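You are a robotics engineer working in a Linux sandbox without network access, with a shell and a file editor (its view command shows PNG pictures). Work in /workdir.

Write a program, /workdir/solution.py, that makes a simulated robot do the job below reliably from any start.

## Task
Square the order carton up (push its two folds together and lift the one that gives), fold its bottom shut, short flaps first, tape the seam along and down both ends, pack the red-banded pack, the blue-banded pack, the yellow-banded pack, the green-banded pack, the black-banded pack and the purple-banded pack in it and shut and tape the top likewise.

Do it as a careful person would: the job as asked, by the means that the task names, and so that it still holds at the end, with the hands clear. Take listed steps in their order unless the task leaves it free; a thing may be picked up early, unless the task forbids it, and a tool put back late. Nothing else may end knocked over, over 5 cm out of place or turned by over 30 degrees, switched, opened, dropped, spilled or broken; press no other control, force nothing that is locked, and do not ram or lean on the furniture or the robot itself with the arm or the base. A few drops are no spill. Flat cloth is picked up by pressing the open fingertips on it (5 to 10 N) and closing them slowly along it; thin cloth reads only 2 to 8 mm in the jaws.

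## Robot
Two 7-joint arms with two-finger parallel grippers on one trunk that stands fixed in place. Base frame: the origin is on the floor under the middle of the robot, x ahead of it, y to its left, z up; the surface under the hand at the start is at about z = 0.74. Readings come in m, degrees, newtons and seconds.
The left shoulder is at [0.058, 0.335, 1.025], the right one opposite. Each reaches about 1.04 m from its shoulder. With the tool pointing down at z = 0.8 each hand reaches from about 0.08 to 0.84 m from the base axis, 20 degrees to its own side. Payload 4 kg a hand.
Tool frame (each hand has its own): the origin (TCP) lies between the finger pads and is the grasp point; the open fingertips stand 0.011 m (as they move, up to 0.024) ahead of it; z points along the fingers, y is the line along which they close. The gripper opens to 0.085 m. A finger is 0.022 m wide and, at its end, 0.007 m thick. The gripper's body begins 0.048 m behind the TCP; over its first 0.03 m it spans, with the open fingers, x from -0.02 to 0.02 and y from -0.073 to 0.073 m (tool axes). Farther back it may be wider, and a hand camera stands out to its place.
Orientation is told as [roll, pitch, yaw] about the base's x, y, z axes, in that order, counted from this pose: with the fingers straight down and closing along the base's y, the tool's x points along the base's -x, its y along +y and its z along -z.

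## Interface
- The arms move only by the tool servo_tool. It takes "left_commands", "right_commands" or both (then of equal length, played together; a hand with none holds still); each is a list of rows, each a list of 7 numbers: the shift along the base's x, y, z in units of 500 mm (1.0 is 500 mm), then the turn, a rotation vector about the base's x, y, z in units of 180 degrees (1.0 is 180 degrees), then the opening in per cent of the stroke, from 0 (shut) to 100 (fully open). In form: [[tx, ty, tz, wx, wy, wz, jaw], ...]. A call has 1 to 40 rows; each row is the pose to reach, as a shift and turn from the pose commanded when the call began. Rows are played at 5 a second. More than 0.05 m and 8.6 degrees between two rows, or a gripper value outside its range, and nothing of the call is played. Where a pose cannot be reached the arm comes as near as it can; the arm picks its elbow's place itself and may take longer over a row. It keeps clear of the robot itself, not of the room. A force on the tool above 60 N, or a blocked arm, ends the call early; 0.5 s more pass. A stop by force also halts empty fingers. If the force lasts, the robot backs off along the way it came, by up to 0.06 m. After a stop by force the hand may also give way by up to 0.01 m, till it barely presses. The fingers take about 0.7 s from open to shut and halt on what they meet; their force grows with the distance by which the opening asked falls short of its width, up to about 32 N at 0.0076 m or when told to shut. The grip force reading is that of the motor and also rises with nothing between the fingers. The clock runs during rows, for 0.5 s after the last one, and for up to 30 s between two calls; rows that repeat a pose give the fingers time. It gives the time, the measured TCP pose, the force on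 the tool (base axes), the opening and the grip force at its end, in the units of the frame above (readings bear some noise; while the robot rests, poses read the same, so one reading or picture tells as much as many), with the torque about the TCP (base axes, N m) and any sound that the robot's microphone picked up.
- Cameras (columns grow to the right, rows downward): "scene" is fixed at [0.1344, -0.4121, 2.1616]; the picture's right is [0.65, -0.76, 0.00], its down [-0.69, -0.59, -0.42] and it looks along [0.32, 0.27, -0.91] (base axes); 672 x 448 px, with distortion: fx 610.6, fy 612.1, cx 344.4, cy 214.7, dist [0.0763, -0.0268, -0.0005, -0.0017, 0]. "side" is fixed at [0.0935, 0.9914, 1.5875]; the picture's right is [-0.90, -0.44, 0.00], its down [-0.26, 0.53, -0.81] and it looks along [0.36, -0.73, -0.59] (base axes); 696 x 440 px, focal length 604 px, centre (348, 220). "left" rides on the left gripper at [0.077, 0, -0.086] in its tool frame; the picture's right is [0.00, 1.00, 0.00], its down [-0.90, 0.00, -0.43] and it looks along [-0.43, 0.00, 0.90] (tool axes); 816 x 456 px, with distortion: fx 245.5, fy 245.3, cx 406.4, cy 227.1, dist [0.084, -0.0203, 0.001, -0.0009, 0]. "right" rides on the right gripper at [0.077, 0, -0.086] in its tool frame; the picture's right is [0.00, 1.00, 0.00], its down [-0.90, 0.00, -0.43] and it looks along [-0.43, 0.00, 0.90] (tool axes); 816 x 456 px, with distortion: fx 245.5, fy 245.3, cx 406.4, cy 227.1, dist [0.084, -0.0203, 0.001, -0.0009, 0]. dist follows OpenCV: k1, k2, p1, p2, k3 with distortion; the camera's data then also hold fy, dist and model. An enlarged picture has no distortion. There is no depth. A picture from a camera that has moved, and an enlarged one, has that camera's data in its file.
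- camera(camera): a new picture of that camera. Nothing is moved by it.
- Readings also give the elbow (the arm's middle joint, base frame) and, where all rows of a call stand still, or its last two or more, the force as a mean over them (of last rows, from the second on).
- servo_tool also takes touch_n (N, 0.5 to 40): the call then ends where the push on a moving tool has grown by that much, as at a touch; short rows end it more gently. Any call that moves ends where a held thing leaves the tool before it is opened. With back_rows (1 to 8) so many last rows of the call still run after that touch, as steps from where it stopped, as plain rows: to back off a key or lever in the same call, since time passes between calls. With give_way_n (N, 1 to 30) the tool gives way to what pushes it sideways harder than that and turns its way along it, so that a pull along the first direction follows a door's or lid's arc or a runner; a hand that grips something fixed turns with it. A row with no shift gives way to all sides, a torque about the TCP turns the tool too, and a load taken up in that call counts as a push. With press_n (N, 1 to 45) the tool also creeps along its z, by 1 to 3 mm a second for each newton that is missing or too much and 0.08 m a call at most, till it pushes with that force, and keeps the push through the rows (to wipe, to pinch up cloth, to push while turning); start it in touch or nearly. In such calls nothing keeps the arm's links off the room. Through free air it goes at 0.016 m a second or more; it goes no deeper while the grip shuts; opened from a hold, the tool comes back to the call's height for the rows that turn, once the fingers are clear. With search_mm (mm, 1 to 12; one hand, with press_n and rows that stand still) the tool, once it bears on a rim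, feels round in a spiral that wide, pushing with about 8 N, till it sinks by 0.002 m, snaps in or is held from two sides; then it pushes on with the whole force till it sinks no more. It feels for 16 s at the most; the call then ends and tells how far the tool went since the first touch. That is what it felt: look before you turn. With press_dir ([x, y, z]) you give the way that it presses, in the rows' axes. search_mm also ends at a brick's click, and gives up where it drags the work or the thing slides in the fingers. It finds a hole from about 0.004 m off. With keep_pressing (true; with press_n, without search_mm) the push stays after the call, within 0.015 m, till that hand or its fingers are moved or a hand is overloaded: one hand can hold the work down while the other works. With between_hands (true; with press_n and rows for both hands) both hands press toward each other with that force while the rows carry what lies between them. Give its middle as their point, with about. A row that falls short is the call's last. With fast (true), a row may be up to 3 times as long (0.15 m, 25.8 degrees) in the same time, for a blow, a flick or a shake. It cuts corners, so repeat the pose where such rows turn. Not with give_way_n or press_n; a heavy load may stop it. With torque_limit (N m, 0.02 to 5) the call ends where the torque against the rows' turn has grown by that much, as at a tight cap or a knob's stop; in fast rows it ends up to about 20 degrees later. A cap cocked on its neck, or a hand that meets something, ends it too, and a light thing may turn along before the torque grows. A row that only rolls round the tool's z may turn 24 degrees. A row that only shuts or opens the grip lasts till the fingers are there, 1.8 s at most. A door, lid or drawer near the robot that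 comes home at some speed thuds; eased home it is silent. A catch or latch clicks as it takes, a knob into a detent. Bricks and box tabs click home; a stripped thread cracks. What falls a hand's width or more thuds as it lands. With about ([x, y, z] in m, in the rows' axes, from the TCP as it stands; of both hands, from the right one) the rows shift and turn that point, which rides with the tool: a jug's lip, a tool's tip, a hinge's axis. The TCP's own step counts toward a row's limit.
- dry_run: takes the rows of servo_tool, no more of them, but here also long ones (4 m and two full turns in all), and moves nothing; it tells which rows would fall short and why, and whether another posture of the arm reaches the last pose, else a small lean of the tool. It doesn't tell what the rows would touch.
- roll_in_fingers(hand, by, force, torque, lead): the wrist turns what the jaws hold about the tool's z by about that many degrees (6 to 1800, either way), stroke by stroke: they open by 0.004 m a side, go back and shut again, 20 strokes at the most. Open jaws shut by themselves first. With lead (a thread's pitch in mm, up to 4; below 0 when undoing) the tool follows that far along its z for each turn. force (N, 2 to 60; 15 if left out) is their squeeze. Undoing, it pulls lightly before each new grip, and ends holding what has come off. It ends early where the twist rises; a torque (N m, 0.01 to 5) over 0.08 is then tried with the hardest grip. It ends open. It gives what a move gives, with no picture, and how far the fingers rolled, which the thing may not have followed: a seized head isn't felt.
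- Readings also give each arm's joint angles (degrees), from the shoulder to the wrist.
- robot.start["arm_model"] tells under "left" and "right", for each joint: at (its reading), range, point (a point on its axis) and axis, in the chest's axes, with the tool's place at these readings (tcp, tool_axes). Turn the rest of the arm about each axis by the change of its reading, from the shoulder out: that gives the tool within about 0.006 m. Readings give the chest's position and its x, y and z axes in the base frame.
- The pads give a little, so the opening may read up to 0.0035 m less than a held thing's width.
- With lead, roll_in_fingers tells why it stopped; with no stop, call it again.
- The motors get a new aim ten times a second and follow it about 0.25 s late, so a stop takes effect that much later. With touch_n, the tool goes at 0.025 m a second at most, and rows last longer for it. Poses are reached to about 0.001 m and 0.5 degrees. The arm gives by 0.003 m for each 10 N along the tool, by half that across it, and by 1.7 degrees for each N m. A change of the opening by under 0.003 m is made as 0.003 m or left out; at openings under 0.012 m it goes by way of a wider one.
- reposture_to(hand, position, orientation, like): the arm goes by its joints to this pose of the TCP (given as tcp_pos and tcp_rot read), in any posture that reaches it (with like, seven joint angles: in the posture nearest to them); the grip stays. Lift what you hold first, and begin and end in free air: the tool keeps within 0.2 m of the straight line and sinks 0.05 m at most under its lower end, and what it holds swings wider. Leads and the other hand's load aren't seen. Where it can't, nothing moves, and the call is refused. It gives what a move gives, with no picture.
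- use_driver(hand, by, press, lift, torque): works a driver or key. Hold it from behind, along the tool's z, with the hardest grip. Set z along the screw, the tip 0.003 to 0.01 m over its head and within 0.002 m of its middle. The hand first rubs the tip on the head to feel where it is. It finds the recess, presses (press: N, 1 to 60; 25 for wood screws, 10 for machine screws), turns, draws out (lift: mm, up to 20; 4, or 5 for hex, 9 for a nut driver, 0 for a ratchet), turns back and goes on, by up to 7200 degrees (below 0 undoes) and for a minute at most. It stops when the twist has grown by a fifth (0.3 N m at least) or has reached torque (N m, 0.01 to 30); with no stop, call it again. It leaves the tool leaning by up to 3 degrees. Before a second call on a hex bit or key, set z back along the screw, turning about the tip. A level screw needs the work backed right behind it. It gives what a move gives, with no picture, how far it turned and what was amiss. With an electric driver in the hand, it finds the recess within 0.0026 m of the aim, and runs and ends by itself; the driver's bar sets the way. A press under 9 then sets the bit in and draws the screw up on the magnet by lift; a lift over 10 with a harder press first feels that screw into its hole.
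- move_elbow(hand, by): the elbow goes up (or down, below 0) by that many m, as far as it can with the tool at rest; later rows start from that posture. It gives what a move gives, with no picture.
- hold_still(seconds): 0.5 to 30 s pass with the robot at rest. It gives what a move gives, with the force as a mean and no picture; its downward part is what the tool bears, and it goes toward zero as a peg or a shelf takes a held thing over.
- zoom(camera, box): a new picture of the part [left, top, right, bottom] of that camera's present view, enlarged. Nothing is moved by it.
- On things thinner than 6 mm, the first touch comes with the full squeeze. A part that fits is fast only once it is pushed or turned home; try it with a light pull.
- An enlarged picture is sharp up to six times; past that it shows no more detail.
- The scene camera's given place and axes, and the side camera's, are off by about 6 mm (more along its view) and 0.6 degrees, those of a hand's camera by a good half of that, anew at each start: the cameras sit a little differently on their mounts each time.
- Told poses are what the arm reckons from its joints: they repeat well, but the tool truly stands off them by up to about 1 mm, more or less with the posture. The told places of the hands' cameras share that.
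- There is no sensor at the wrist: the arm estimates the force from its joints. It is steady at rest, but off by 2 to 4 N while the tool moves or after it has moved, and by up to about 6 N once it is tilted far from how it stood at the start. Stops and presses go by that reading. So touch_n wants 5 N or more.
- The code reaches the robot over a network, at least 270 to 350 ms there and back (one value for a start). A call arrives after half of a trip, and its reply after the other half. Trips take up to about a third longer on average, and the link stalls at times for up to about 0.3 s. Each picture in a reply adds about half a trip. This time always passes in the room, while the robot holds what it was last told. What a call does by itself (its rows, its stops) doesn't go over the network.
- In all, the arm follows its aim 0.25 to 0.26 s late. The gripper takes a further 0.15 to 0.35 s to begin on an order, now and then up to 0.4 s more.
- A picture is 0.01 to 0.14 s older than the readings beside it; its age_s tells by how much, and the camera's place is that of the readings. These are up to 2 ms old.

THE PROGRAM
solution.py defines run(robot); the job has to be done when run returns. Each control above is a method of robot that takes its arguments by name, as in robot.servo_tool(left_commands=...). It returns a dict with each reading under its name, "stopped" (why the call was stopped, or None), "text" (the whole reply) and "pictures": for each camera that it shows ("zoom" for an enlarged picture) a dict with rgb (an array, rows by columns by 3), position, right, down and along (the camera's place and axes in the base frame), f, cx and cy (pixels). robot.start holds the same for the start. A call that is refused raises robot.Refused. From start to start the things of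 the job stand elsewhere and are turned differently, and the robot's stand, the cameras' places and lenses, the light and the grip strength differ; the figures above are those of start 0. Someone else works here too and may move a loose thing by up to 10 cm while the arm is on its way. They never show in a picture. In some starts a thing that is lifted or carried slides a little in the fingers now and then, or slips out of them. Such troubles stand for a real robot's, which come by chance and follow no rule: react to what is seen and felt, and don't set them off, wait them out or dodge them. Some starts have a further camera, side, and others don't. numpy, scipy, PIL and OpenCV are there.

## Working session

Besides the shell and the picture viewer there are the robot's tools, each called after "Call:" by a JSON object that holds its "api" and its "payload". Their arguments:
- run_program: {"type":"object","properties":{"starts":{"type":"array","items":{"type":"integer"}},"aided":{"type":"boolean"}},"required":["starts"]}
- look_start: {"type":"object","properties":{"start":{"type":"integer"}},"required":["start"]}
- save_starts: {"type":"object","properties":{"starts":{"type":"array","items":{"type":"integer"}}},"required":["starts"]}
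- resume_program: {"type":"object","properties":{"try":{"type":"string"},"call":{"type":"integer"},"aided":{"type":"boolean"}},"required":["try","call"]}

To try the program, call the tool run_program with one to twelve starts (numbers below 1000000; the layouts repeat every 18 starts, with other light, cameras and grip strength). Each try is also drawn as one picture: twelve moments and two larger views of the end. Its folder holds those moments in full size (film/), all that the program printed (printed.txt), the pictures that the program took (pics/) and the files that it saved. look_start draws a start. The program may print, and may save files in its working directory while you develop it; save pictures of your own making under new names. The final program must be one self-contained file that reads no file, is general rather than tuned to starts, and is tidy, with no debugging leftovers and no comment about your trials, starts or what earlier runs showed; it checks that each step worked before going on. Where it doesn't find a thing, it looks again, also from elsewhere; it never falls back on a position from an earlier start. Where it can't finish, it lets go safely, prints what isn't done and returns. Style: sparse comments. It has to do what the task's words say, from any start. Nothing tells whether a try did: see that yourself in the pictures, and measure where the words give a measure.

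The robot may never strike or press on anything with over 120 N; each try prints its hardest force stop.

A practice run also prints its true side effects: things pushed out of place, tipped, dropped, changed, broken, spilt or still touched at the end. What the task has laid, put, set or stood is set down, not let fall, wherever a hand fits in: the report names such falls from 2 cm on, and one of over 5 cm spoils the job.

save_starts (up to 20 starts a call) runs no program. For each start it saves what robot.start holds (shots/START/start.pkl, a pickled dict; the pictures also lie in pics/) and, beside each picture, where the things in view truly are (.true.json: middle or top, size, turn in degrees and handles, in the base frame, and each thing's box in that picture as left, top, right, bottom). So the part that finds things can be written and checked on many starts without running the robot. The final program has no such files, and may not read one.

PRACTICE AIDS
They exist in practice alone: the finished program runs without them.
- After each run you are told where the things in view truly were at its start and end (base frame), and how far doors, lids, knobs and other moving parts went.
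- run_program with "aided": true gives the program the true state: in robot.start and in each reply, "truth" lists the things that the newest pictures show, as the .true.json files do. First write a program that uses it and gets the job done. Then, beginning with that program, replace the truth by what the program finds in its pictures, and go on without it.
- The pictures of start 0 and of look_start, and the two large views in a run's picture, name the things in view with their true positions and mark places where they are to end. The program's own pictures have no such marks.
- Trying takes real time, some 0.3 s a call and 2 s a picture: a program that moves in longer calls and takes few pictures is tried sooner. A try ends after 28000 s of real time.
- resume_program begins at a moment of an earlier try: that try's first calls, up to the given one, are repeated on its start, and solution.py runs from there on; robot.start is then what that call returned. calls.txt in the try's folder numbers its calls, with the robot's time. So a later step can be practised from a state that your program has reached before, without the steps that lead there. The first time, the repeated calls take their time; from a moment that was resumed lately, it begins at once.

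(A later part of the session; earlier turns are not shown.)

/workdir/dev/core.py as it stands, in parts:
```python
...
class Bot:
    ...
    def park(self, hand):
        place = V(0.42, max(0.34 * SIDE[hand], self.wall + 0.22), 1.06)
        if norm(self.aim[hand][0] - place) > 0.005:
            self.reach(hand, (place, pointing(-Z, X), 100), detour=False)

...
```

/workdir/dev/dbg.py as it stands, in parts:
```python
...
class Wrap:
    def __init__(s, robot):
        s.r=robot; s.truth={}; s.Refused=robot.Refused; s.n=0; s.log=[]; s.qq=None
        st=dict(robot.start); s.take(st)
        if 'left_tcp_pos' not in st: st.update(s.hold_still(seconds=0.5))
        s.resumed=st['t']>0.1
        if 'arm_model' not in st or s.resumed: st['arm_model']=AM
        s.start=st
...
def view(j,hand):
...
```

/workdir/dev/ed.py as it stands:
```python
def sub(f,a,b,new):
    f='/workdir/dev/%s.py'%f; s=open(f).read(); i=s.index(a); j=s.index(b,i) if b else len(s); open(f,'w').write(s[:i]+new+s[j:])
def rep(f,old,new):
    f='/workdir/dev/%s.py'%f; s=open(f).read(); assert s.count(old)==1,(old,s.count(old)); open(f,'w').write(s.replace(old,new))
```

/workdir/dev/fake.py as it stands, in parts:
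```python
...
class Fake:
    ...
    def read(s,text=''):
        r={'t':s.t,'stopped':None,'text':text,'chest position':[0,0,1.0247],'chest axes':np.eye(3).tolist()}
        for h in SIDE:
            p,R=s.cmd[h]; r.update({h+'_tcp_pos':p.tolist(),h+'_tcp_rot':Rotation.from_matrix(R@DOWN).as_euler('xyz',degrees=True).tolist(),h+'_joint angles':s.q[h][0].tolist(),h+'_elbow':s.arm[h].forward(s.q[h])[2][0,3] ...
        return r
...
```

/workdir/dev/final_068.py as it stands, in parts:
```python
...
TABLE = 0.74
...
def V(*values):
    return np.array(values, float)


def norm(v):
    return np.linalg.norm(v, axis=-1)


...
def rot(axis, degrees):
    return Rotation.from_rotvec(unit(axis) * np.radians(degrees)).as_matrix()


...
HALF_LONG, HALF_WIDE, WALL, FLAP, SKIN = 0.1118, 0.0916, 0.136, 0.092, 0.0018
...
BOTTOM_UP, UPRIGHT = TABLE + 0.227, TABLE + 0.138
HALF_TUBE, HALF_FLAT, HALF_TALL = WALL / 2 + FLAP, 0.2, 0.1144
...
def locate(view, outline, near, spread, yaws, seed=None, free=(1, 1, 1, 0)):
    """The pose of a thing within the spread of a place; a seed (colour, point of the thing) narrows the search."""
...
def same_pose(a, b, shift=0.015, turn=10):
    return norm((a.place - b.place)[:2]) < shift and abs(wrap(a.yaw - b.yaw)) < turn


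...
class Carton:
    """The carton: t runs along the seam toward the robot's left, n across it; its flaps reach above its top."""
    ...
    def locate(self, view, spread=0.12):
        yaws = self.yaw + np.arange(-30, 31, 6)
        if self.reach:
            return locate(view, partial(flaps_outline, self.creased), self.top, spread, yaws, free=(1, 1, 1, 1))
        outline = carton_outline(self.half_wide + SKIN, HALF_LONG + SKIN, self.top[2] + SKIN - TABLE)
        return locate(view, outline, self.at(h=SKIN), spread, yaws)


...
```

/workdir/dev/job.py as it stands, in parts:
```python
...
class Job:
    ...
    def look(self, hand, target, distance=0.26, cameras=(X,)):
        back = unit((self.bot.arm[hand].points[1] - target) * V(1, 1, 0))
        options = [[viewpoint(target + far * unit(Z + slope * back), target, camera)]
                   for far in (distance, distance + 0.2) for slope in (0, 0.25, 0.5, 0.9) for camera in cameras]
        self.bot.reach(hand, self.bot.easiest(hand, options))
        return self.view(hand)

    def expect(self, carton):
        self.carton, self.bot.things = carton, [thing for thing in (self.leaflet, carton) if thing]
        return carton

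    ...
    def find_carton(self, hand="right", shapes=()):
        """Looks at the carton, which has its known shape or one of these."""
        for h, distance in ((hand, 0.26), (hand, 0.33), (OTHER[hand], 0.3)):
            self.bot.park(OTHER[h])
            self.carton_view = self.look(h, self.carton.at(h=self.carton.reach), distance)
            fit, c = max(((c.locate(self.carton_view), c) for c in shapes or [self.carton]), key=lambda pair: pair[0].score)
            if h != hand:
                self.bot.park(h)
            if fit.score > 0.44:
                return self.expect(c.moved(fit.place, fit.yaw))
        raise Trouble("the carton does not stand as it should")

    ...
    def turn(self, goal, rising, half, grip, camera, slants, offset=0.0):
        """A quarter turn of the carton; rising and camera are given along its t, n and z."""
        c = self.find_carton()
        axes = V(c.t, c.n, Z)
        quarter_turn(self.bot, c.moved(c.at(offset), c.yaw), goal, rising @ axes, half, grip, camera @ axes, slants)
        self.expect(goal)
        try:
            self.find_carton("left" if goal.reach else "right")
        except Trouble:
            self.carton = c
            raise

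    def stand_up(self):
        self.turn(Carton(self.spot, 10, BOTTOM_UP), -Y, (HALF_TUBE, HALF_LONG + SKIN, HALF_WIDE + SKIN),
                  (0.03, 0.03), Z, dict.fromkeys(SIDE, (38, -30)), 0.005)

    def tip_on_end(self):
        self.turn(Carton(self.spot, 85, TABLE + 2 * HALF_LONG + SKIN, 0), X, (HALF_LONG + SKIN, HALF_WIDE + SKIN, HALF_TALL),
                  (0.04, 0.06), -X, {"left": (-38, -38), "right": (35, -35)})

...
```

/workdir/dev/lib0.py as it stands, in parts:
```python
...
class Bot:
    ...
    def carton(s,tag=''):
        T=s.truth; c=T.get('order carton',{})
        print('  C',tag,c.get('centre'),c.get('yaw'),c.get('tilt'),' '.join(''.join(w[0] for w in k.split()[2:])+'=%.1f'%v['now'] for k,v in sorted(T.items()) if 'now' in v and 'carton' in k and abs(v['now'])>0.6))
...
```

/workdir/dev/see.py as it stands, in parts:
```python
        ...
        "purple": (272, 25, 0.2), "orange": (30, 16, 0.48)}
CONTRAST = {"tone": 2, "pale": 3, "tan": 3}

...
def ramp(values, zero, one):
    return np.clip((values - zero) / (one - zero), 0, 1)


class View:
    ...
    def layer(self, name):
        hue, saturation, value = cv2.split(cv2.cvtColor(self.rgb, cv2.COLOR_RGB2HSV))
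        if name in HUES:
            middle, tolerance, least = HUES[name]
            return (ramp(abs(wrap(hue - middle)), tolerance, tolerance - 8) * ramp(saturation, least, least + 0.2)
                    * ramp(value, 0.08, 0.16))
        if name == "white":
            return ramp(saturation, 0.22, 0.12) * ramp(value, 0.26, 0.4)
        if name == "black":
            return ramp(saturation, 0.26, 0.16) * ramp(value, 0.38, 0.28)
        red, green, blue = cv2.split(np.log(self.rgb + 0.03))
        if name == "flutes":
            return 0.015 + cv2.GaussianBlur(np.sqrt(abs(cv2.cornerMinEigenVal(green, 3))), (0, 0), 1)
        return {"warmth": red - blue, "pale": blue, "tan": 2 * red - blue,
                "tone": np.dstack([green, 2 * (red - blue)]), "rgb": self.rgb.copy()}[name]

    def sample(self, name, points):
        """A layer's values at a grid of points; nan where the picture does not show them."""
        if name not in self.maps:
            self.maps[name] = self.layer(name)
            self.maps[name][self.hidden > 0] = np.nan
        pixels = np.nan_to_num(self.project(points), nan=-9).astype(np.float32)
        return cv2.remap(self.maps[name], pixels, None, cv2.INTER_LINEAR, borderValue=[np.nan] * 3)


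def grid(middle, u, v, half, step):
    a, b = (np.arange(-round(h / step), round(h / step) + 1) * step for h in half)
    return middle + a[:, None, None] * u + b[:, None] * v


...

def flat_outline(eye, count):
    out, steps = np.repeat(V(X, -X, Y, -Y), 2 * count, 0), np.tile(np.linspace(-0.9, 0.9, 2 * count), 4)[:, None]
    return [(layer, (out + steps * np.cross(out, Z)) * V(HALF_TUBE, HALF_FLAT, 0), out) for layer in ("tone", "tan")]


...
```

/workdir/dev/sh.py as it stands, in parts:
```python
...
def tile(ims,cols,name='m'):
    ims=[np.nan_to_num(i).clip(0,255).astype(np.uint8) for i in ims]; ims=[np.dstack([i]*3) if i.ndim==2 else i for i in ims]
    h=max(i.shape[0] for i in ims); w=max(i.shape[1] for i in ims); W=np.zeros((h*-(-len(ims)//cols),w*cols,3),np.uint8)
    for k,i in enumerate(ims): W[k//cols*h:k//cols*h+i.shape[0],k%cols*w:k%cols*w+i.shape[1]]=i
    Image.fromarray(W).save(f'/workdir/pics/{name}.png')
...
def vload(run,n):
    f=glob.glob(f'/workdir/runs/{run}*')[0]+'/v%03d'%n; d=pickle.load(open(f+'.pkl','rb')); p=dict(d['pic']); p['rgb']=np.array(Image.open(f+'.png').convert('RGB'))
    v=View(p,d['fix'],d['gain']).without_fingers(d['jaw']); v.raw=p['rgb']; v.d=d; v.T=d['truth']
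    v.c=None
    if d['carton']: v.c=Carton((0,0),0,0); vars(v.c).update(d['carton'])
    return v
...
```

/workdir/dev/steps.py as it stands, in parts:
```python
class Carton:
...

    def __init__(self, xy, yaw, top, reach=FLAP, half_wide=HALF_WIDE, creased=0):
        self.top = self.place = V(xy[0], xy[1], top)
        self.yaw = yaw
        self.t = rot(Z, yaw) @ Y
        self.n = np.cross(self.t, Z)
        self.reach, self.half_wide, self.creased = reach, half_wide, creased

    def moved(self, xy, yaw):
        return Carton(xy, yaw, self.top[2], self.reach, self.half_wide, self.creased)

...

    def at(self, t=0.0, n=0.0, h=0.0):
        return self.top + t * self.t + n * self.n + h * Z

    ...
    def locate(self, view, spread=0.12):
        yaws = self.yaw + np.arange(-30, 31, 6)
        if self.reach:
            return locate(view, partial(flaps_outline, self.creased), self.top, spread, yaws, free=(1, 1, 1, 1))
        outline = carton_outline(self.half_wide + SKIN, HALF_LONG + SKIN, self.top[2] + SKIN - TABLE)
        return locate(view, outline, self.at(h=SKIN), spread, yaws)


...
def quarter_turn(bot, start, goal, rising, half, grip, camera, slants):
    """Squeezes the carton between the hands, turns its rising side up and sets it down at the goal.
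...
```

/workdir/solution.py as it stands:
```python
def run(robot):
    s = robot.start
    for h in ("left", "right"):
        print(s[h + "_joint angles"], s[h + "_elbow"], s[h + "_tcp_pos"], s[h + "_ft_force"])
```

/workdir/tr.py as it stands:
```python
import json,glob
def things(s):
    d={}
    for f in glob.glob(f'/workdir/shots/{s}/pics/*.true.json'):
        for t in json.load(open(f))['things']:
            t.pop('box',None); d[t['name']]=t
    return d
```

```bash
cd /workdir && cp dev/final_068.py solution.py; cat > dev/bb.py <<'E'
exec(open('/workdir/dev/sh.py').read())
import re,os
if os.environ.get('P'): exec(open(os.environ['P']).read())
from multiprocessing import Pool
def cases(pat):
    out=[]
    for r in sorted(glob.glob('/workdir/runs/'+pat)):
        if not os.path.exists(r+'/log.txt'): continue
        step=None
        for l in open(r+'/log.txt'):
            if l.startswith('== '): step=int(l.split()[1]); k=0
            if l.startswith('TROUBLE'): step=None
            m=re.match(r'\s+see #(\d+) locate .*\((\d+)\)',l)
            if m and step in (2,6,7) and os.path.exists(r+'/v%03d.pkl'%int(m[1])):
                k+=1
                if k<3: out.append((os.path.basename(r),int(m[1]),step,k))
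    return out
SH={'tube':lambda p:Carton(p,0,TABLE+2*HALF_WIDE+SKIN,0,HALF_TUBE-SKIN),'bu':lambda p:Carton(p,10,BOTTOM_UP),'shut':lambda p:Carton(p,55,BOTTOM_UP,0),
    'end':lambda p:Carton(p,85,TABLE+2*HALF_LONG+SKIN,0),'up':lambda p:Carton(p,85,UPRIGHT)}
ST={2:('tube','bu'),6:('shut','end'),7:('end','up')}
ALL=[]
_b=best_of
def best_of(f):
    ALL[:]=list(f); return _b(ALL)
def one(a):
    v=vload(a[0],a[1]); rng=np.random.default_rng(a[1])
    true,other=ST[a[2]][::1 if a[3]==1 else -1]
    p=v.place+V(*rng.uniform(-.02,.02,2),0)
    f=SH[true](p).locate(v); second=max([g.score for g in ALL if not same_pose(g,f)],default=0)
    w=[V(*v.T[k]['centre']) for k in ('order carton','order carton back wall')]; m=(w[0]+w[1])/2
    if true=='end': m=m-0.0455*rot(Z,f.yaw-90)@X
    return a,true,round(float(f.score),2),round(float(second),2),round(float(SH[other](p).locate(v).score),2),round(1000*float(norm((f.place-m)[:2])),1)
if __name__=='__main__':
    C=sum([cases(p) for p in sys.argv[1:]],[])
    with Pool(2) as p: R=p.map(one,C)
    for st in ST:
      for k in ST[st]:
        A=np.array([r[2:] for r in R if r[1]==k and r[0][2]==st]); pc=lambda x:np.percentile(x,(0,10,50,90,100))
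        print(st,k,len(A),'true',pc(A[:,0]),'second',pc(A[:,1])[2:],'lead',pc(A[:,0]-A[:,1])[:2],'other',pc(A[:,2])[2:],'lead',pc(A[:,0]-A[:,2])[:2],'err',pc(A[:,3])[2:])
    print([r for r in R if r[5]>8 or r[2]<0.45])
E
cat > /tmp/p2.py <<'E'
def carton_outline(half_x, half_y, height):
    def outline(eye, count):
        steps = np.linspace(-0.92, 0.92, 2 * count)[:, None]
        return [("tone", (out + steps * np.cross(out, Z)) * V(half_x, half_y, 0), out) for out in (X, -X, Y, -Y)]
    return outline
E
python3 dev/bb.py '066*' '069*' '063*'; P=/tmp/p2.py python3 dev/bb.py '066*' '069*' '063*'
```

```text
2 tube 26 true [0.56  0.72  0.765 0.8   0.83 ] second [0.535 0.65  0.74 ] lead [0.02  0.085] other [0.195 0.245 0.27 ] lead [0.31  0.485] err [ 3.55  5.75 37.5 ]
2 bu 25 true [0.23  0.764 0.83  0.866 0.88 ] second [0.38 0.41 0.43] lead [0.01  0.388] other [0.5  0.54 0.77] lead [-0.54   0.238] err [ 0.8   1.66 46.5 ]
6 shut 23 true [0.69  0.704 0.76  0.8   0.82 ] second [0.69  0.726 0.75 ] lead [0.01  0.012] other [0.76  0.828 0.84 ] lead [-0.05 -0.04] err [1.6  3.06 3.9 ]
6 end 22 true [0.67  0.681 0.73  0.77  0.8  ] second [0.505 0.56  0.61 ] lead [0.11  0.153] other [0.7   0.739 0.74 ] lead [-0.01  0.01] err [3.   5.25 5.7 ]
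7 end 23 true [0.67  0.69  0.72  0.778 0.8  ] second [0.52  0.584 0.63 ] lead [0.08 0.13] other [0.33 0.38 0.42] lead [0.3   0.346] err [3.3 5.1 5.7]
7 up 17 true [0.45  0.652 0.8   0.86  0.86 ] second [0.37 0.45 0.46] lead [0.1   0.266] other [0.72  0.734 0.74 ] lead [-0.26  -0.064] err [1.6  2.76 4.5 ]
[(('066_start158', 39, 2, 1), 'tube', 0.76, 0.74, 0.22, 32.5), (('066_start158', 59, 2, 2), 'bu', 0.23, 0.22, 0.77, 46.5), (('063_start116', 38, 2, 1), 'tube', 0.56, 0.53, 0.25, 37.5)]
2 tube 26 true [0.28  0.3   0.365 0.455 0.47 ] second [0.29  0.315 0.34 ] lead [0.01  0.025] other [0.195 0.245 0.27 ] lead [0.05  0.075] err [ 86.5   94.55 121.7 ]
2 bu 25 true [0.23  0.764 0.83  0.866 0.88 ] second [0.38 0.41 0.43] lead [0.01  0.388] other [0.37  0.426 0.64 ] lead [-0.41   0.366] err [ 0.8   1.66 46.5 ]
6 shut 23 true [0.55  0.588 0.69  0.748 0.76 ] second [0.5  0.55 0.59] lead [0.03 0.09] other [0.71  0.778 0.8  ] lead [-0.14  -0.092] err [1.8  3.08 3.8 ]
6 end 22 true [0.53  0.57  0.62  0.678 0.69 ] second [0.395 0.44  0.45 ] lead [0.13  0.161] other [0.56  0.629 0.64 ] lead [-0.01   0.011] err [3.1  4.85 5.7 ]
7 end 23 true [0.56  0.572 0.62  0.67  0.69 ] second [0.41  0.428 0.45 ] lead [0.14 0.17] other [0.33 0.38 0.42] lead [0.19  0.208] err [3.3  5.18 5.7 ]
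7 up 17 true [0.45  0.652 0.8   0.86  0.86 ] second [0.37 0.45 0.46] lead [0.1   0.266] other [0.62  0.638 0.69 ] lead [-0.17  0.04] err [1.6  2.76 4.5 ]
[(('066_start142', 38, 2, 1), 'tube', 0.41, 0.29, 0.21, 87.0), (('066_start144', 38, 2, 1), 'tube', 0.47, 0.3, 0.23, 88.1), (('066_start145', 38, 2, 1), 'tube', 0.33, 0.29, 0.26, 63.7), (('066_start148', 39, 2, 1), 'tube', 0.35, 0.28, 0.17, 81.1), (('066_start149', 41, 2, 1), 'tube', 0.43, 0.31, 0.15, 90.8), (('066_start150', 39, 2, 1), 'tube', 0.3, 0.27, 0.23, 74.9), (('066_start151', 40, 2, 1), 'tube', 0.36, 0.3, 0.18, 98.3), (('066_start152', 39, 2, 1), 'tube', 0.46, 0.3, 0.21, 89.6), (('066_start154', 39, 2, 1), 'tube', 0.43, 0.27, 0.19, 87.8), (('066_start157', 38, 2, 1), 'tube', 0.44, 0.32, 0.16, 88.3), (('066_start158', 39, 2, 1), 'tube', 0.31, 0.27, 0.22, 60.1), (('066_start158', 59, 2, 2), 'bu', 0.23, 0.22, 0.64, 46.5), (('066_start161', 38, 2, 1), 'tube', 0.28, 0.27, 0.14, 78.7), (('069_start201', 39, 2, 1), 'tube', 0.32, 0.29, 0.17, 80.6), (('069_start206', 38, 2, 1), 'tube', 0.45, 0.26, 0.22, 88.1), (('069_start211', 44, 2, 1), 'tube', 0.37, 0.29, 0.22, 86.0), (('063_start110', 39, 2, 1), 'tube', 0.35, 0.29, 0.27, 84.5), (('063_start111', 38, 2, 1), 'tube', 0.39, 0.26, 0.16, 87.4), (('063_start113', 38, 2, 1), 'tube', 0.3, 0.28, 0.18, 83.6), (('063_start114', 39, 2, 1), 'tube', 0.28, 0.25, 0.23, 121.7), (('063_start116', 38, 2, 1), 'tube', 0.34, 0.29, 0.25, 37.9), (('063_start117', 38, 2, 1), 'tube', 0.43, 0.27, 0.17, 89.0), (('063_start118', 39, 2, 1), 'tube', 0.35, 0.28, 0.2, 82.3), (('063_start119', 38, 2, 1), 'tube', 0.39, 0.29, 0.18, 85.6), (('063_start120', 42, 2, 1), 'tube', 0.36, 0.34, 0.24, 116.6), (('063_start121', 39, 2, 1), 'tube', 0.37, 0.3, 0.17, 83.9), (('063_start123', 39, 2, 1), 'tube', 0.46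, 0.32, 0.15, 87.0)]
```

```bash
cd /workdir && cat > /tmp/a.py <<'E'
exec(open('/workdir/dev/bb.py').read().split("if __name__")[0])
C=cases('066*'); ims=[]
for st,k in ((2,1),(6,1),(7,1)):
    for r in ('158','142','150'):
        a=[c for c in C if c[0].endswith(r) and c[2:]==(st,k)][0]; v=vload(a[0],a[1]); im=v.raw.copy(); im[v.hidden>0]//=3; ims.append(im[:370,200:620])
tile(ims,3)
E
python3 /tmp/a.py
```

```text
(no output)
```

View /workdir/pics/m.png

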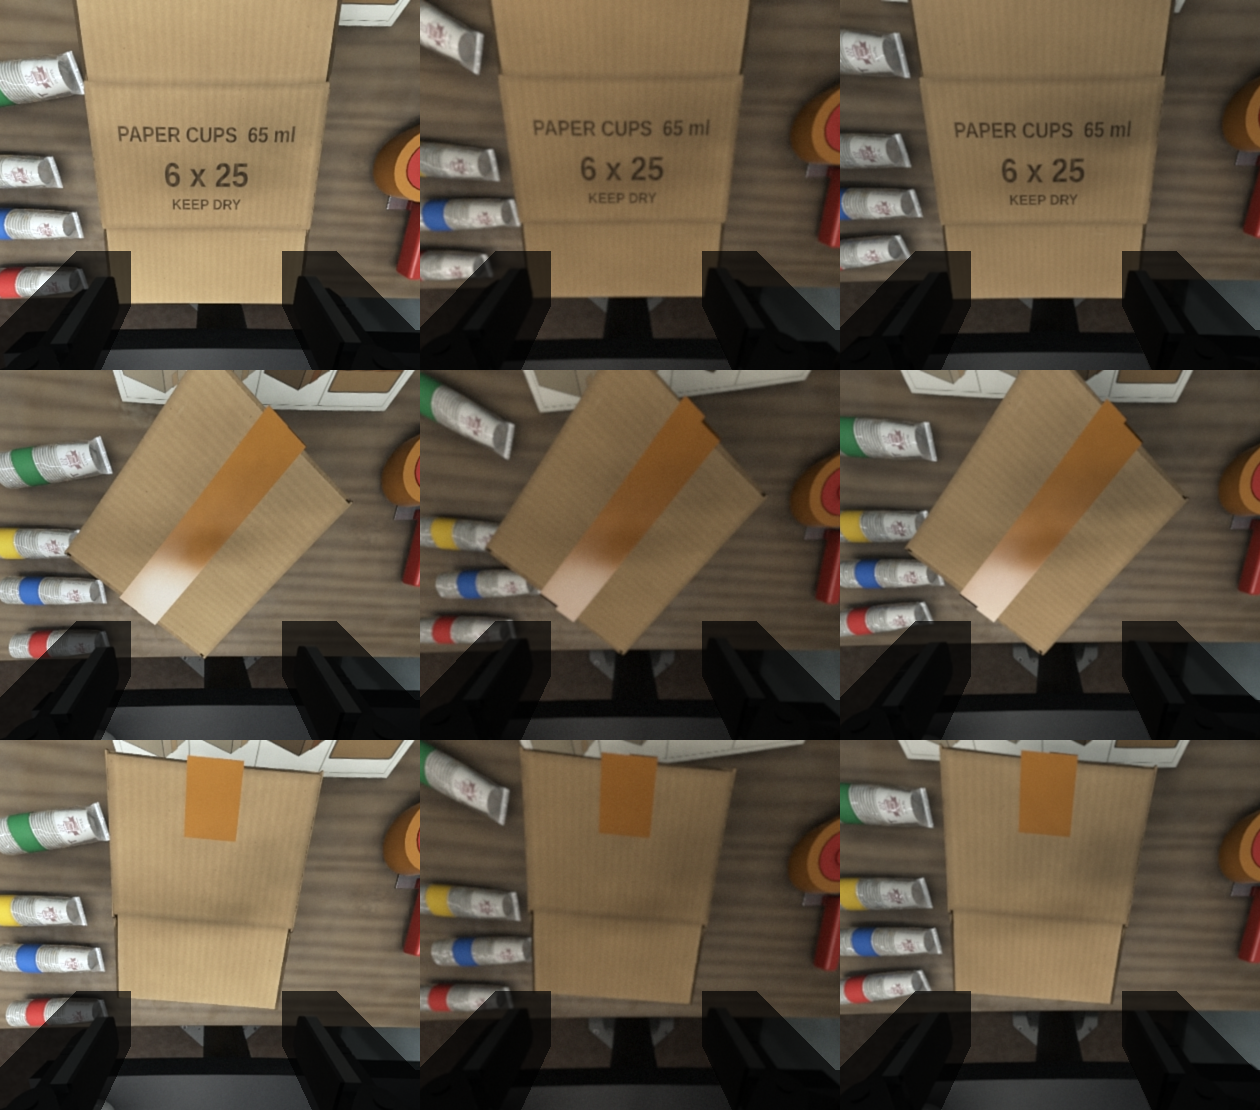

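```bash
cd /workdir && python3 - <<'E'
import sys; sys.path.insert(0,'dev')
from ed import *
sub('see','def carton_outline(','def flat_outline(','''def top_outline(half_wide, eye, count):
    """The edges of the carton's closed top; the far end of the lying tube is out of sight."""
    steps, half = np.linspace(-0.92, 0.92, 2 * count)[:, None], V(half_wide + SKIN, HALF_LONG + SKIN, 0)
    return [("board", (out + steps * np.cross(out, Z)) * half, out) for out in (Y, -Y, -X, X)[:3 + (half_wide < HALF_LONG)]]


''')
rep('see','''    def sample(self, name, points):''','''    def learn(self, name, points):
        """Adds a layer that tells how like the picture is to what it mostly shows at these points."""
        usual = np.nanmedian(self.sample("tone", points), (0, 1))
        self.maps[name] = ramp(norm(self.maps["tone"] - usual), 0.45, 0.05)

    def sample(self, name, points):''')
rep('see','CONTRAST = {"tone": 2, "pale": 3, "tan": 3}','CONTRAST = {"tone": 2, "pale": 3, "tan": 3, "board": 2}')
rep('steps','''        outline = carton_outline(self.half_wide + SKIN, HALF_LONG + SKIN, self.top[2] + SKIN - TABLE)
        return locate(view, outline, self.at(h=SKIN), spread, yaws)''','''        view.learn("board", grid(self.top, self.t, self.n, (0.08, 0.08), 0.01))
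        return locate(view, partial(top_outline, self.half_wide), self.at(h=SKIN), spread, yaws)''')
E
grep -n "def flat_outline" -B3 dev/see.py; python3 dev/bb.py '066*' '069*' '063*'
```

```text
125-    return [("board", (out + steps * np.cross(out, Z)) * half, out) for out in (Y, -Y, -X, X)[:3 + (half_wide < HALF_LONG)]]
126-
127-
128:def flat_outline(eye, count):
2 tube 26 true [0.28 0.3  0.53 0.64 0.64] second [0.28 0.39 0.44] lead [0.01  0.055] other [0.195 0.245 0.27 ] lead [0.05 0.1 ] err [  4.35  87.3  124.  ]
2 bu 25 true [0.23  0.764 0.83  0.866 0.88 ] second [0.38 0.41 0.43] lead [0.01  0.388] other [0.21  0.276 0.57 ] lead [-0.34  0.51] err [ 0.8   1.66 46.5 ]
6 shut 23 true [0.27  0.31  0.32  0.488 0.51 ] second [0.22 0.23 0.24] lead [0.05  0.082] other [0.49  0.558 0.61 ] lead [-0.21  -0.168] err [3.1  4.36 4.8 ]
6 end 22 true [0.2   0.23  0.28  0.428 0.53 ] second [0.21  0.268 0.27 ] lead [0.   0.01] other [0.25  0.381 0.51 ] lead [-0.06  -0.009] err [ 4.6  95.77 99.7 ]
7 end 23 true [0.21  0.25  0.33  0.458 0.48 ] second [0.2   0.268 0.27 ] lead [0.    0.032] other [0.33 0.38 0.42] lead [-0.15  -0.118] err [  4.2   69.22 100.2 ]
7 up 17 true [0.45  0.652 0.8   0.86  0.86 ] second [0.37 0.45 0.46] lead [0.1   0.266] other [0.42 0.6  0.61] lead [-0.02  0.22] err [1.6  2.76 4.5 ]
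[(('066_start142', 157, 6, 1), 'shut', 0.32, 0.22, 0.48, 4.1), (('066_start142', 194, 7, 1), 'end', 0.3, 0.2, 0.23, 3.7), (('066_start144', 38, 2, 1), 'tube', 0.35, 0.29, 0.23, 86.5), (('066_start144', 144, 6, 1), 'shut', 0.38, 0.0, 0.44, 0.8), (('066_start144', 157, 6, 2), 'end', 0.2, 0.0, 0.2, 3.7), (('066_start144', 159, 7, 1), 'end', 0.21, 0.15, 0.29, 3.6), (('066_start145', 162, 6, 2), 'end', 0.41, 0.16, 0.3, 5.0), (('066_start148', 39, 2, 1), 'tube', 0.3, 0.15, 0.17, 8.6), (('066_start148', 136, 6, 1), 'shut', 0.31, 0.23, 0.34, 4.1), (('066_start148', 149, 6, 2), 'end', 0.24, 0.21, 0.3, 99.7), (('066_start148', 151, 7, 1), 'end', 0.27, 0.27, 0.34, 100.2), (('066_start149', 155, 7, 1), 'end', 0.44, 0.2, 0.33, 3.5), (('066_start150', 148, 6, 1), 'shut', 0.32, 0.22, 0.49, 4.2), (('066_start151', 40, 2, 1), 'tube', 0.44, 0.4, 0.18, 124.0), (('066_start151', 136, 6, 1), 'shut', 0.31, 0.22, 0.37, 3.8), (('066_start151', 151, 6, 2), 'end', 0.21, 0.21, 0.21, 94.6), (('066_start151', 153, 7, 1), 'end', 0.23, 0.2, 0.38, 85.0), (('066_start152', 39, 2, 1), 'tube', 0.44, 0.31, 0.21, 1.8), (('066_start152', 145, 6, 2), 'end', 0.29, 0.24, 0.22, 3.5), (('066_start152', 147, 7, 1), 'end', 0.3, 0.19, 0.36, 3.7), (('066_start154', 136, 6, 1), 'shut', 0.43, 0.22, 0.49, 1.5), (('066_start154', 150, 6, 2), 'end', 0.32, 0.23, 0.25, 5.9), (('066_start154', 152, 7, 1), 'end', 0.33, 0.23, 0.32, 5.5), (('066_start157', 192, 6, 2), 'end', 0.38, 0.19, 0.39, 3.7), (('066_start157', 194, 7, 1), 'end', 0.38, 0.26, 0.25, 3.5), (('066_start158', 59, 2, 2), 'bu', 0.23, 0.22, 0.57, 46.5), (('066_start158', 212, 6, 1), 'shut', 0.41, 0.0, 0.55, 1.7), (('066_start158', 228, 6, 2), 'end', 0.43, 0.21, 0.39, 1.5), (('066_start161', 138, 6, 1), 'shut', 0.32, 0.0, 0.45, 3.1), (('066_start161', 148, 6, 2), 'end',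 0.28, 0.23, 0.29, 5.2), (('066_start161', 150, 7, 1), 'end', 0.35, 0.19, 0.37, 6.1), (('069_start201', 39, 2, 1), 'tube', 0.31, 0.25, 0.17, 6.7), (('069_start201', 131, 6, 1), 'shut', 0.32, 0.22, 0.42, 4.4), (('069_start201', 147, 6, 2), 'end', 0.28, 0.15, 0.24, 5.8), (('069_start201', 149, 7, 1), 'end', 0.32, 0.14, 0.38, 5.9), (('069_start206', 38, 2, 1), 'tube', 0.3, 0.22, 0.22, 6.3), (('069_start206', 132, 6, 1), 'shut', 0.32, 0.22, 0.53, 4.5), (('069_start206', 144, 6, 2), 'end', 0.3, 0.27, 0.22, 5.6), (('069_start206', 146, 7, 1), 'end', 0.27, 0.23, 0.42, 98.0), (('069_start211', 44, 2, 1), 'tube', 0.37, 0.27, 0.22, 5.4), (('069_start211', 150, 6, 1), 'shut', 0.31, 0.0, 0.52, 3.1), (('069_start211', 164, 6, 2), 'end', 0.23, 0.16, 0.22, 2.9), (('069_start211', 166, 7, 1), 'end', 0.25, 0.19, 0.29, 3.1), (('063_start110', 146, 6, 2), 'end', 0.26, 0.25, 0.26, 97.7), (('063_start110', 148, 7, 1), 'end', 0.3, 0.18, 0.42, 4.2), (('063_start111', 38, 2, 1), 'tube', 0.28, 0.19, 0.16, 1.7), (('063_start111', 129, 6, 1), 'shut', 0.27, 0.22, 0.32, 4.8), (('063_start111', 144, 6, 2), 'end', 0.23, 0.23, 0.19, 95.9), (('063_start111', 146, 7, 1), 'end', 0.39, 0.26, 0.36, 4.7), (('063_start113', 132, 6, 1), 'shut', 0.31, 0.0, 0.31, 3.1), (('063_start113', 143, 6, 2), 'end', 0.28, 0.27, 0.27, 5.4), (('063_start114', 39, 2, 1), 'tube', 0.31, 0.3, 0.23, 88.1), (('063_start116', 38, 2, 1), 'tube', 0.3, 0.14, 0.25, 92.4), (('063_start117', 38, 2, 1), 'tube', 0.42, 0.32, 0.17, 1.4), (('063_start117', 122, 6, 1), 'shut', 0.32, 0.23, 0.33, 4.1), (('063_start117', 137, 6, 2), 'end', 0.26, 0.22, 0.22, 5.3), (('063_start117', 139, 7, 1), 'end', 0.26, 0.0, 0.37, 4.6), (('063_start119', 133, 6, 1), 'shut', 0.32, 0.22, 0.32, 3.0), (('063_start119', 144, 6, 2), 'end', 0.28, 0.22, 0.24, 4.2), (('063_start119',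 146, 7, 1), 'end', 0.34, 0.23, 0.36, 4.2), (('063_start120', 145, 6, 2), 'end', 0.41, 0.27, 0.25, 3.7), (('063_start120', 147, 7, 1), 'end', 0.43, 0.27, 0.34, 3.4), (('063_start121', 39, 2, 1), 'tube', 0.43, 0.38, 0.17, 5.2), (('063_start121', 153, 6, 2), 'end', 0.27, 0.19, 0.21, 3.0), (('063_start121', 155, 7, 1), 'end', 0.25, 0.24, 0.24, 2.7), (('063_start123', 172, 6, 1), 'shut', 0.32, 0.24, 0.32, 4.0), (('063_start123', 191, 6, 2), 'end', 0.36, 0.18, 0.25, 3.9), (('063_start123', 193, 7, 1), 'end', 0.44, 0.19, 0.25, 0.9)]
```

```bash
cd /workdir && sed -i 's/print(\[r for r in R if r\[5\]>8 or r\[2\]<0.45\])/print([r for r in R if r[5]>8 or r[2]<0.45][:6])/' dev/bb.py && cat > /tmp/a.py <<'E'
exec(open('/workdir/dev/bb.py').read().split("if __name__")[0])
C=cases('066*'); ims=[]
for st,k in ((2,1),(6,1),(7,1)):
    for r in ('148','151','144'):
        a=[c for c in C if c[0].endswith(r) and c[2:]==(st,k)][0]; v=vload(a[0],a[1])
        L=np.log(cv2.GaussianBlur(v.rgb,(0,0),1)+0.03)
        if r=='148': ims.append(v.raw[:340:2,200:620:2])
        y=L[...,1]-L[...,2]; ims.append((128+700*(y-np.median(y[100:220,370:440])))[:340:2,200:620:2])
        y=L[...,1]; ims.append((128+250*(y-np.median(y[100:220,370:440])))[:340:2,200:620:2])
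tile(ims,7)
E
python3 /tmp/a.py
```

```text
(no output)
```

View /workdir/pics/m.png

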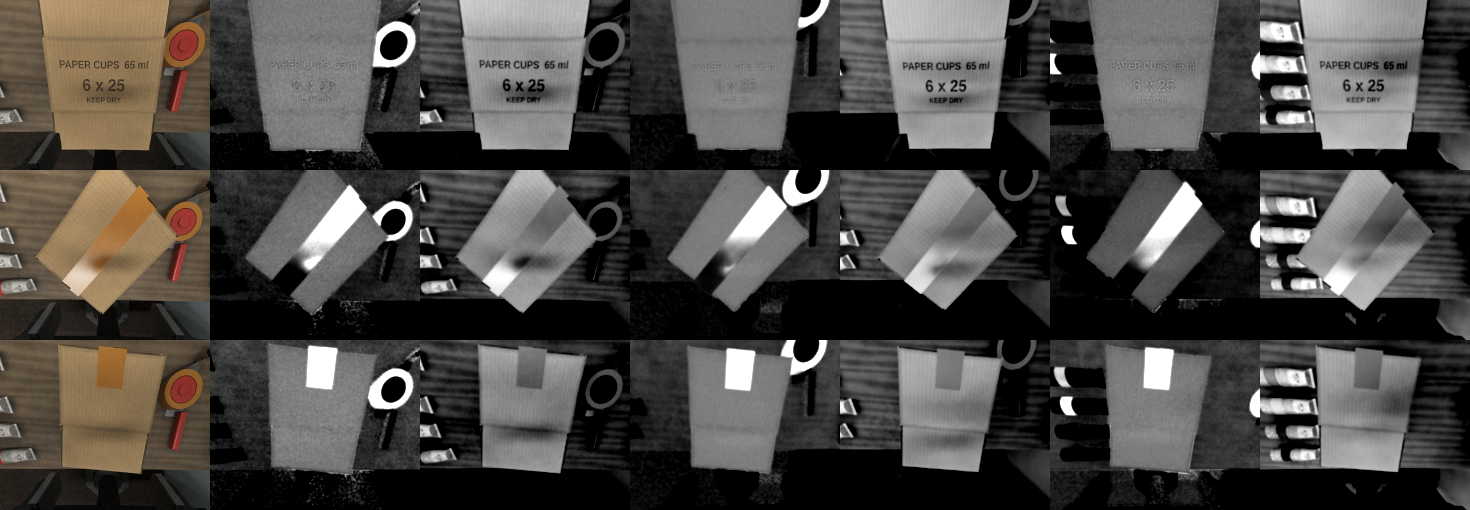

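```bash
cd /workdir && python3 - <<'E'
import sys; sys.path.insert(0,'dev')
from ed import *
rep('see','''        usual = np.nanmedian(self.sample("tone", points), (0, 1))
        self.maps[name] = ramp(norm(self.maps["tone"] - usual), 0.45, 0.05)
''','''        usual = np.nanmedian(self.sample("tint", points), (0, 1))
        self.maps[name] = ramp(norm(self.maps["tint"] - usual), 0.75, 0.25)
''')
rep('see','''"tan": 2 * red - blue,
                "tone": np.dstack([green, 2 * (red - blue)]), "rgb": self.rgb.copy()}[name]''','''"tan": 2 * red - blue, "rgb": self.rgb.copy(),
                "tone": np.dstack([green, 2 * (red - blue)]), "tint": np.dstack([green, 6 * (green - blue)])}[name]''')
E
python3 dev/bb.py '066*' '069*' '063*'
```

```text
2 tube 26 true [0.31 0.64 0.72 0.77 0.8 ] second [0.265 0.28  0.37 ] lead [0.13 0.35] other [0.195 0.245 0.27 ] lead [0.06 0.41] err [ 3.15  5.45 92.3 ]
2 bu 25 true [0.23  0.764 0.83  0.866 0.88 ] second [0.38 0.41 0.43] lead [0.01  0.388] other [0.21 0.26 0.76] lead [-0.53   0.524] err [ 0.8   1.66 46.5 ]
6 shut 23 true [0.26  0.302 0.36  0.526 0.62 ] second [0.22  0.264 0.3  ] lead [0.02  0.062] other [0.55  0.672 0.71 ] lead [-0.32  -0.266] err [3.6  4.56 5.1 ]
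6 end 22 true [0.24  0.301 0.37  0.497 0.67 ] second [0.22 0.23 0.25] lead [0.02  0.081] other [0.31  0.418 0.57 ] lead [-0.29   0.001] err [4.4  6.18 6.6 ]
7 end 23 true [0.22  0.292 0.39  0.498 0.6  ] second [0.22 0.23 0.25] lead [0.01  0.052] other [0.33 0.38 0.42] lead [-0.16  -0.096] err [4.9  6.16 6.8 ]
7 up 17 true [0.45  0.652 0.8   0.86  0.86 ] second [0.37 0.45 0.46] lead [0.1   0.266] other [0.66 0.76 0.79] lead [-0.21   0.056] err [1.6  2.76 4.5 ]
[(('066_start142', 157, 6, 1), 'shut', 0.32, 0.22, 0.52, 4.2), (('066_start142', 194, 7, 1), 'end', 0.42, 0.22, 0.23, 4.3), (('066_start144', 144, 6, 1), 'shut', 0.43, 0.0, 0.53, 0.9), (('066_start145', 162, 6, 2), 'end', 0.32, 0.22, 0.32, 6.2), (('066_start145', 164, 7, 1), 'end', 0.4, 0.22, 0.24, 5.6), (('066_start148', 136, 6, 1), 'shut', 0.31, 0.29, 0.43, 5.1)]
```

```bash
cd /workdir && cat > /tmp/a.py <<'E'
exec(open('/workdir/dev/bb.py').read().split("if __name__")[0])
C=cases('066*')
for st,k,name in ((2,1,'tube'),(6,1,'shut'),(7,1,'end')):
    rows=[]
    for a in [c for c in C if c[2:]==(st,k)]:
        v=vload(a[0],a[1]); c=SH[name](v.place); f=c.locate(v)
        w=[V(*v.T[k]['centre']) for k in ('order carton','order carton back wall')]; m=(w[0]+w[1])/2
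        if name=='end': m=m-0.0455*rot(Z,f.yaw-90)@X
        c=c.moved(m,f.yaw); R=rot(Z,c.yaw); row=[]
        for out in (Y,-Y,-X,X):
            P=(out+np.r_[np.linspace(-.85,-.45,20),np.linspace(.45,.85,20)][:,None]*np.cross(out,Z))*V(c.half_wide+SKIN,HALF_LONG+SKIN,0)
            o=np.arange(-0.015,0.0151,0.0005)
            pr=np.nanmean(v.sample('board',c.at(h=SKIN)+(P[None]+o[:,None,None]*out)@R.T),1) if not(name=='tube' and out is X) else o*0
            row+=[1000*o[np.argmin(abs(pr-(pr[:3].mean()+pr[-3:].mean())/2))], 10*(pr[:3].mean()-pr[-3:].mean())]
        rows.append(row)
    print(name); print(np.percentile(rows,(0,50,100),axis=0).round(1))
E
python3 /tmp/a.py 2>&1 | grep -v Warn
```

```text
  pr=np.nanmean(v.sample('board',c.at(h=SKIN)+(P[None]+o[:,None,None]*out)@R.T),1) if not(name=='tube' and out is X) else o*0
tube
[[ -5.    8.3 -10.    8.5  -4.    9.3 -15.    0. ]
 [ -2.2   9.1  -8.5   9.6  -0.2  10.  -15.    0. ]
 [ -0.5   9.9  -6.   10.    1.5  10.  -15.    0. ]]
shut
[[-5.  10.  -6.   9.5 -2.5  9.6 -2.5  9.2]
 [-3.7 10.  -4.  10.   0.   9.9 -1.5  9.8]
 [-1.  10.  -2.5 10.   1.  10.   0.  10. ]]
end
[[ -6.    9.9 -15.    nan  -2.5   9.1  -9.5   9.1]
 [ -3.7  10.   -3.2   nan   0.    9.9  -7.    9.5]
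 [ -2.5  10.   -2.    nan   2.   10.   -3.    9.9]]
```

```bash
cd /workdir && python3 - <<'E'
import sys; sys.path.insert(0,'dev')
from ed import *
sub('see','def top_outline(','def flat_outline(','''def top_outline(half_wide, strip, eye, count):
    """The carton's closed top, with tape along that share of it. The far end of the bare tube is out of sight."""
    steps, half = np.linspace(-0.92, 0.92, 2 * count)[:, None], V(half_wide, HALF_LONG - SKIN, 0)
    edges = [((out + steps * np.cross(out, Z)) * half, 2 * out) for out in (Y, -Y, -X, X)]
    edges += [(0.024 * out + (strip * (steps + 1) - 1) * half * Y, -4 * out) for out in (X, -X)]
    edges += [(half * Y + 0.016 * steps * X, 2 * Y)] * (strip < 1)
    return [("board", *edge) for edge in edges[:None if strip else 3]]


''')
sub('steps','    def __init__(self, xy, yaw, top','    def at(self, t=','''    def __init__(self, xy, yaw, top, reach=FLAP, half_wide=HALF_WIDE, creased=0, strip=0):
        self.top = self.place = V(xy[0], xy[1], top)
        self.yaw = yaw
        self.t = rot(Z, yaw) @ Y
        self.n = np.cross(self.t, Z)
        self.reach, self.half_wide, self.creased, self.strip = reach, half_wide, creased, strip

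    def moved(self, xy, yaw):
        return Carton(xy, yaw, self.top[2], self.reach, self.half_wide, self.creased, self.strip)

    def folded(self, creased=4):
        return Carton(self.top, self.yaw, self.top[2], SPRUNG if creased == 4 else FLAP, creased=creased)

    def shut(self, strip=1):
        return Carton(self.top, self.yaw, self.top[2], 0, strip=strip)

''')
rep('steps','partial(top_outline, self.half_wide)','partial(top_outline, self.half_wide, self.strip)')
rep('job','TABLE + 2 * HALF_LONG + SKIN, 0), X,','TABLE + 2 * HALF_LONG + SKIN, 0, strip=0.18), X,')
rep('bb',"Carton(p,55,BOTTOM_UP,0)","Carton(p,55,BOTTOM_UP,0,strip=1)")
rep('bb',"TABLE+2*HALF_LONG+SKIN,0)","TABLE+2*HALF_LONG+SKIN,0,strip=.18)")
E
python3 dev/bb.py '066*' '069*' '063*'
```

```text
2 tube 26 true [0.31 0.95 0.96 0.96 0.96] second [0. 0. 0.] lead [0.31 0.95] other [0.195 0.245 0.27 ] lead [0.06  0.705] err [ 3.15  4.7  90.  ]
2 bu 25 true [0.23  0.764 0.83  0.866 0.88 ] second [0.38 0.41 0.43] lead [0.01  0.388] other [0.26 0.31 0.96] lead [-0.73  0.47] err [ 0.8   1.66 46.5 ]
6 shut 23 true [0.65 0.68 0.72 0.75 0.76] second [0.   0.   0.29] lead [0.45  0.664] other [0.38 0.39 0.4 ] lead [0.27  0.292] err [1.3  2.16 2.7 ]
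6 end 22 true [0.34  0.673 0.78  0.809 0.81 ] second [0. 0. 0.] lead [0.34  0.673] other [0.45 0.46 0.46] lead [0.02  0.233] err [2.4  5.32 5.8 ]
7 end 23 true [0.34  0.692 0.79  0.81  0.82 ] second [0. 0. 0.] lead [0.34  0.692] other [0.33 0.38 0.42] lead [-0.08  0.36] err [2.7  4.24 4.7 ]
7 up 17 true [0.45  0.652 0.8   0.86  0.86 ] second [0.37 0.45 0.46] lead [0.1   0.266] other [0.37  0.434 0.48 ] lead [0.03  0.286] err [1.6  2.76 4.5 ]
[(('066_start158', 59, 2, 2), 'bu', 0.23, 0.22, 0.96, 46.5), (('063_start110', 146, 6, 2), 'end', 0.34, 0.0, 0.31, 4.3), (('063_start110', 148, 7, 1), 'end', 0.34, 0.0, 0.42, 4.3), (('063_start116', 38, 2, 1), 'tube', 0.31, 0.0, 0.25, 90.0), (('063_start117', 137, 6, 2), 'end', 0.34, 0.0, 0.32, 3.2), (('063_start117', 139, 7, 1), 'end', 0.34, 0.0, 0.37, 1.9)]
```

```bash
cd /workdir && python3 - <<'E'
import sys; sys.path.insert(0,'dev')
from ed import *
rep('job','''        for h, distance in ((hand, 0.26), (hand, 0.33), (OTHER[hand], 0.3)):
            self.bot.park(OTHER[h])
            self.carton_view = self.look(h, self.carton.at(h=self.carton.reach), distance)
''','''        target = self.carton.top + (self.carton.reach * Z if self.carton.reach else 0.02 * X)
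        for h, distance in ((hand, 0.26), (hand, 0.33), (OTHER[hand], 0.3)):
            self.bot.park(OTHER[h])
            self.carton_view = self.look(h, target, distance)
''')
rep('job','''            if fit.score > 0.44:
''','''            if fit.score > (0.44 if c.reach else 0.53):
''')
sub('job','''        c = self.find_carton()
        axes = V(c.t, c.n, Z)''','    def stand_up(self):','''        c = self.find_carton("right", [self.carton, goal] if self.retrying else ())
        if c.top[2] == goal.top[2]:
            return
        axes = V(c.t, c.n, Z)
        quarter_turn(self.bot, c.moved(c.at(offset), c.yaw), goal, rising @ axes, half, grip, camera @ axes, slants)
        self.expect(goal)
        try:
            self.find_carton("left" if goal.reach else "right")
        except self.faults:
            self.carton = c
            raise

''')
E
ls runs/068_start201/pics | grep png | sed 's/.png//;s/eft//;s/ight//' | tr '\n' ' '; echo;  awk '{printf "%s ", ($4=="camera"? $1"C" : substr($4,1,1))}' runs/068_start201/calls.txt | tr -d ' ' | sed 's/C/C /g'
```

```text
000_l 000_r 000_scene 000_side 001_l 002_r 006_l 008_l 011_l 017_r 019_r 022_r 029_l 030_r 051_r 054_r 075_l 078_l 087_l 098_l 118_r 121_r 129_l 131_r 139_l 163_l 166_r 169_r 190_r 192_r 205_l 207_l 216_l 218_l 220_l 224_l 227_l 237_l 239_l 241_l 246_l 249_l 258_l 261_l 263_l 267_l 270_l 279_l 281_l 283_l 287_l 290_l 300_l 304_r 308_r 312_r 316_r 325_r 327_r 330_r 341_r 343_r 347_r 350_r 359_r 363_l 369_l 384_r 386_r 393_l 401_r 411_r 413_l 415_r 418_r 425_l 427_r 434_l 458_l 460_r 464_r 
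1C 2C ms5C s7C s9C sms13C s15C s17C sss21C 22C ssssssssssssss37C s39C smsmsmsssssssss55C s57C sssssss65C rmsrsmss74C ssssmssssssmsms90C s92C rmssss99C s101C ssssss108C ssssmsssssssssssssss129C s131C ss134C msmsmssssmsssssrss153C s155C mssssssmss166C s168C sssssss176C s178C s180C sss184C ss187C ssssssss196C s198C s200C sss204C ss207C ssssssss216C s218C s220C sss224C ss227C sssssss235C s237C s239C sss243C ss246C ssssssss255C mss259C sms263C sss267C ss270C ssssssss279C s281C s283C ssssssssss294C s296C sss300C ss303C sssssss311C mss315C rmss320C ssssssssssmss334C s336C rmssss343C sssssss351C ssssssss360C s362C s364C ss367C mssss373C s375C ssssss382C ssssmssssssssssmssssss405C s407C ss410C s
```

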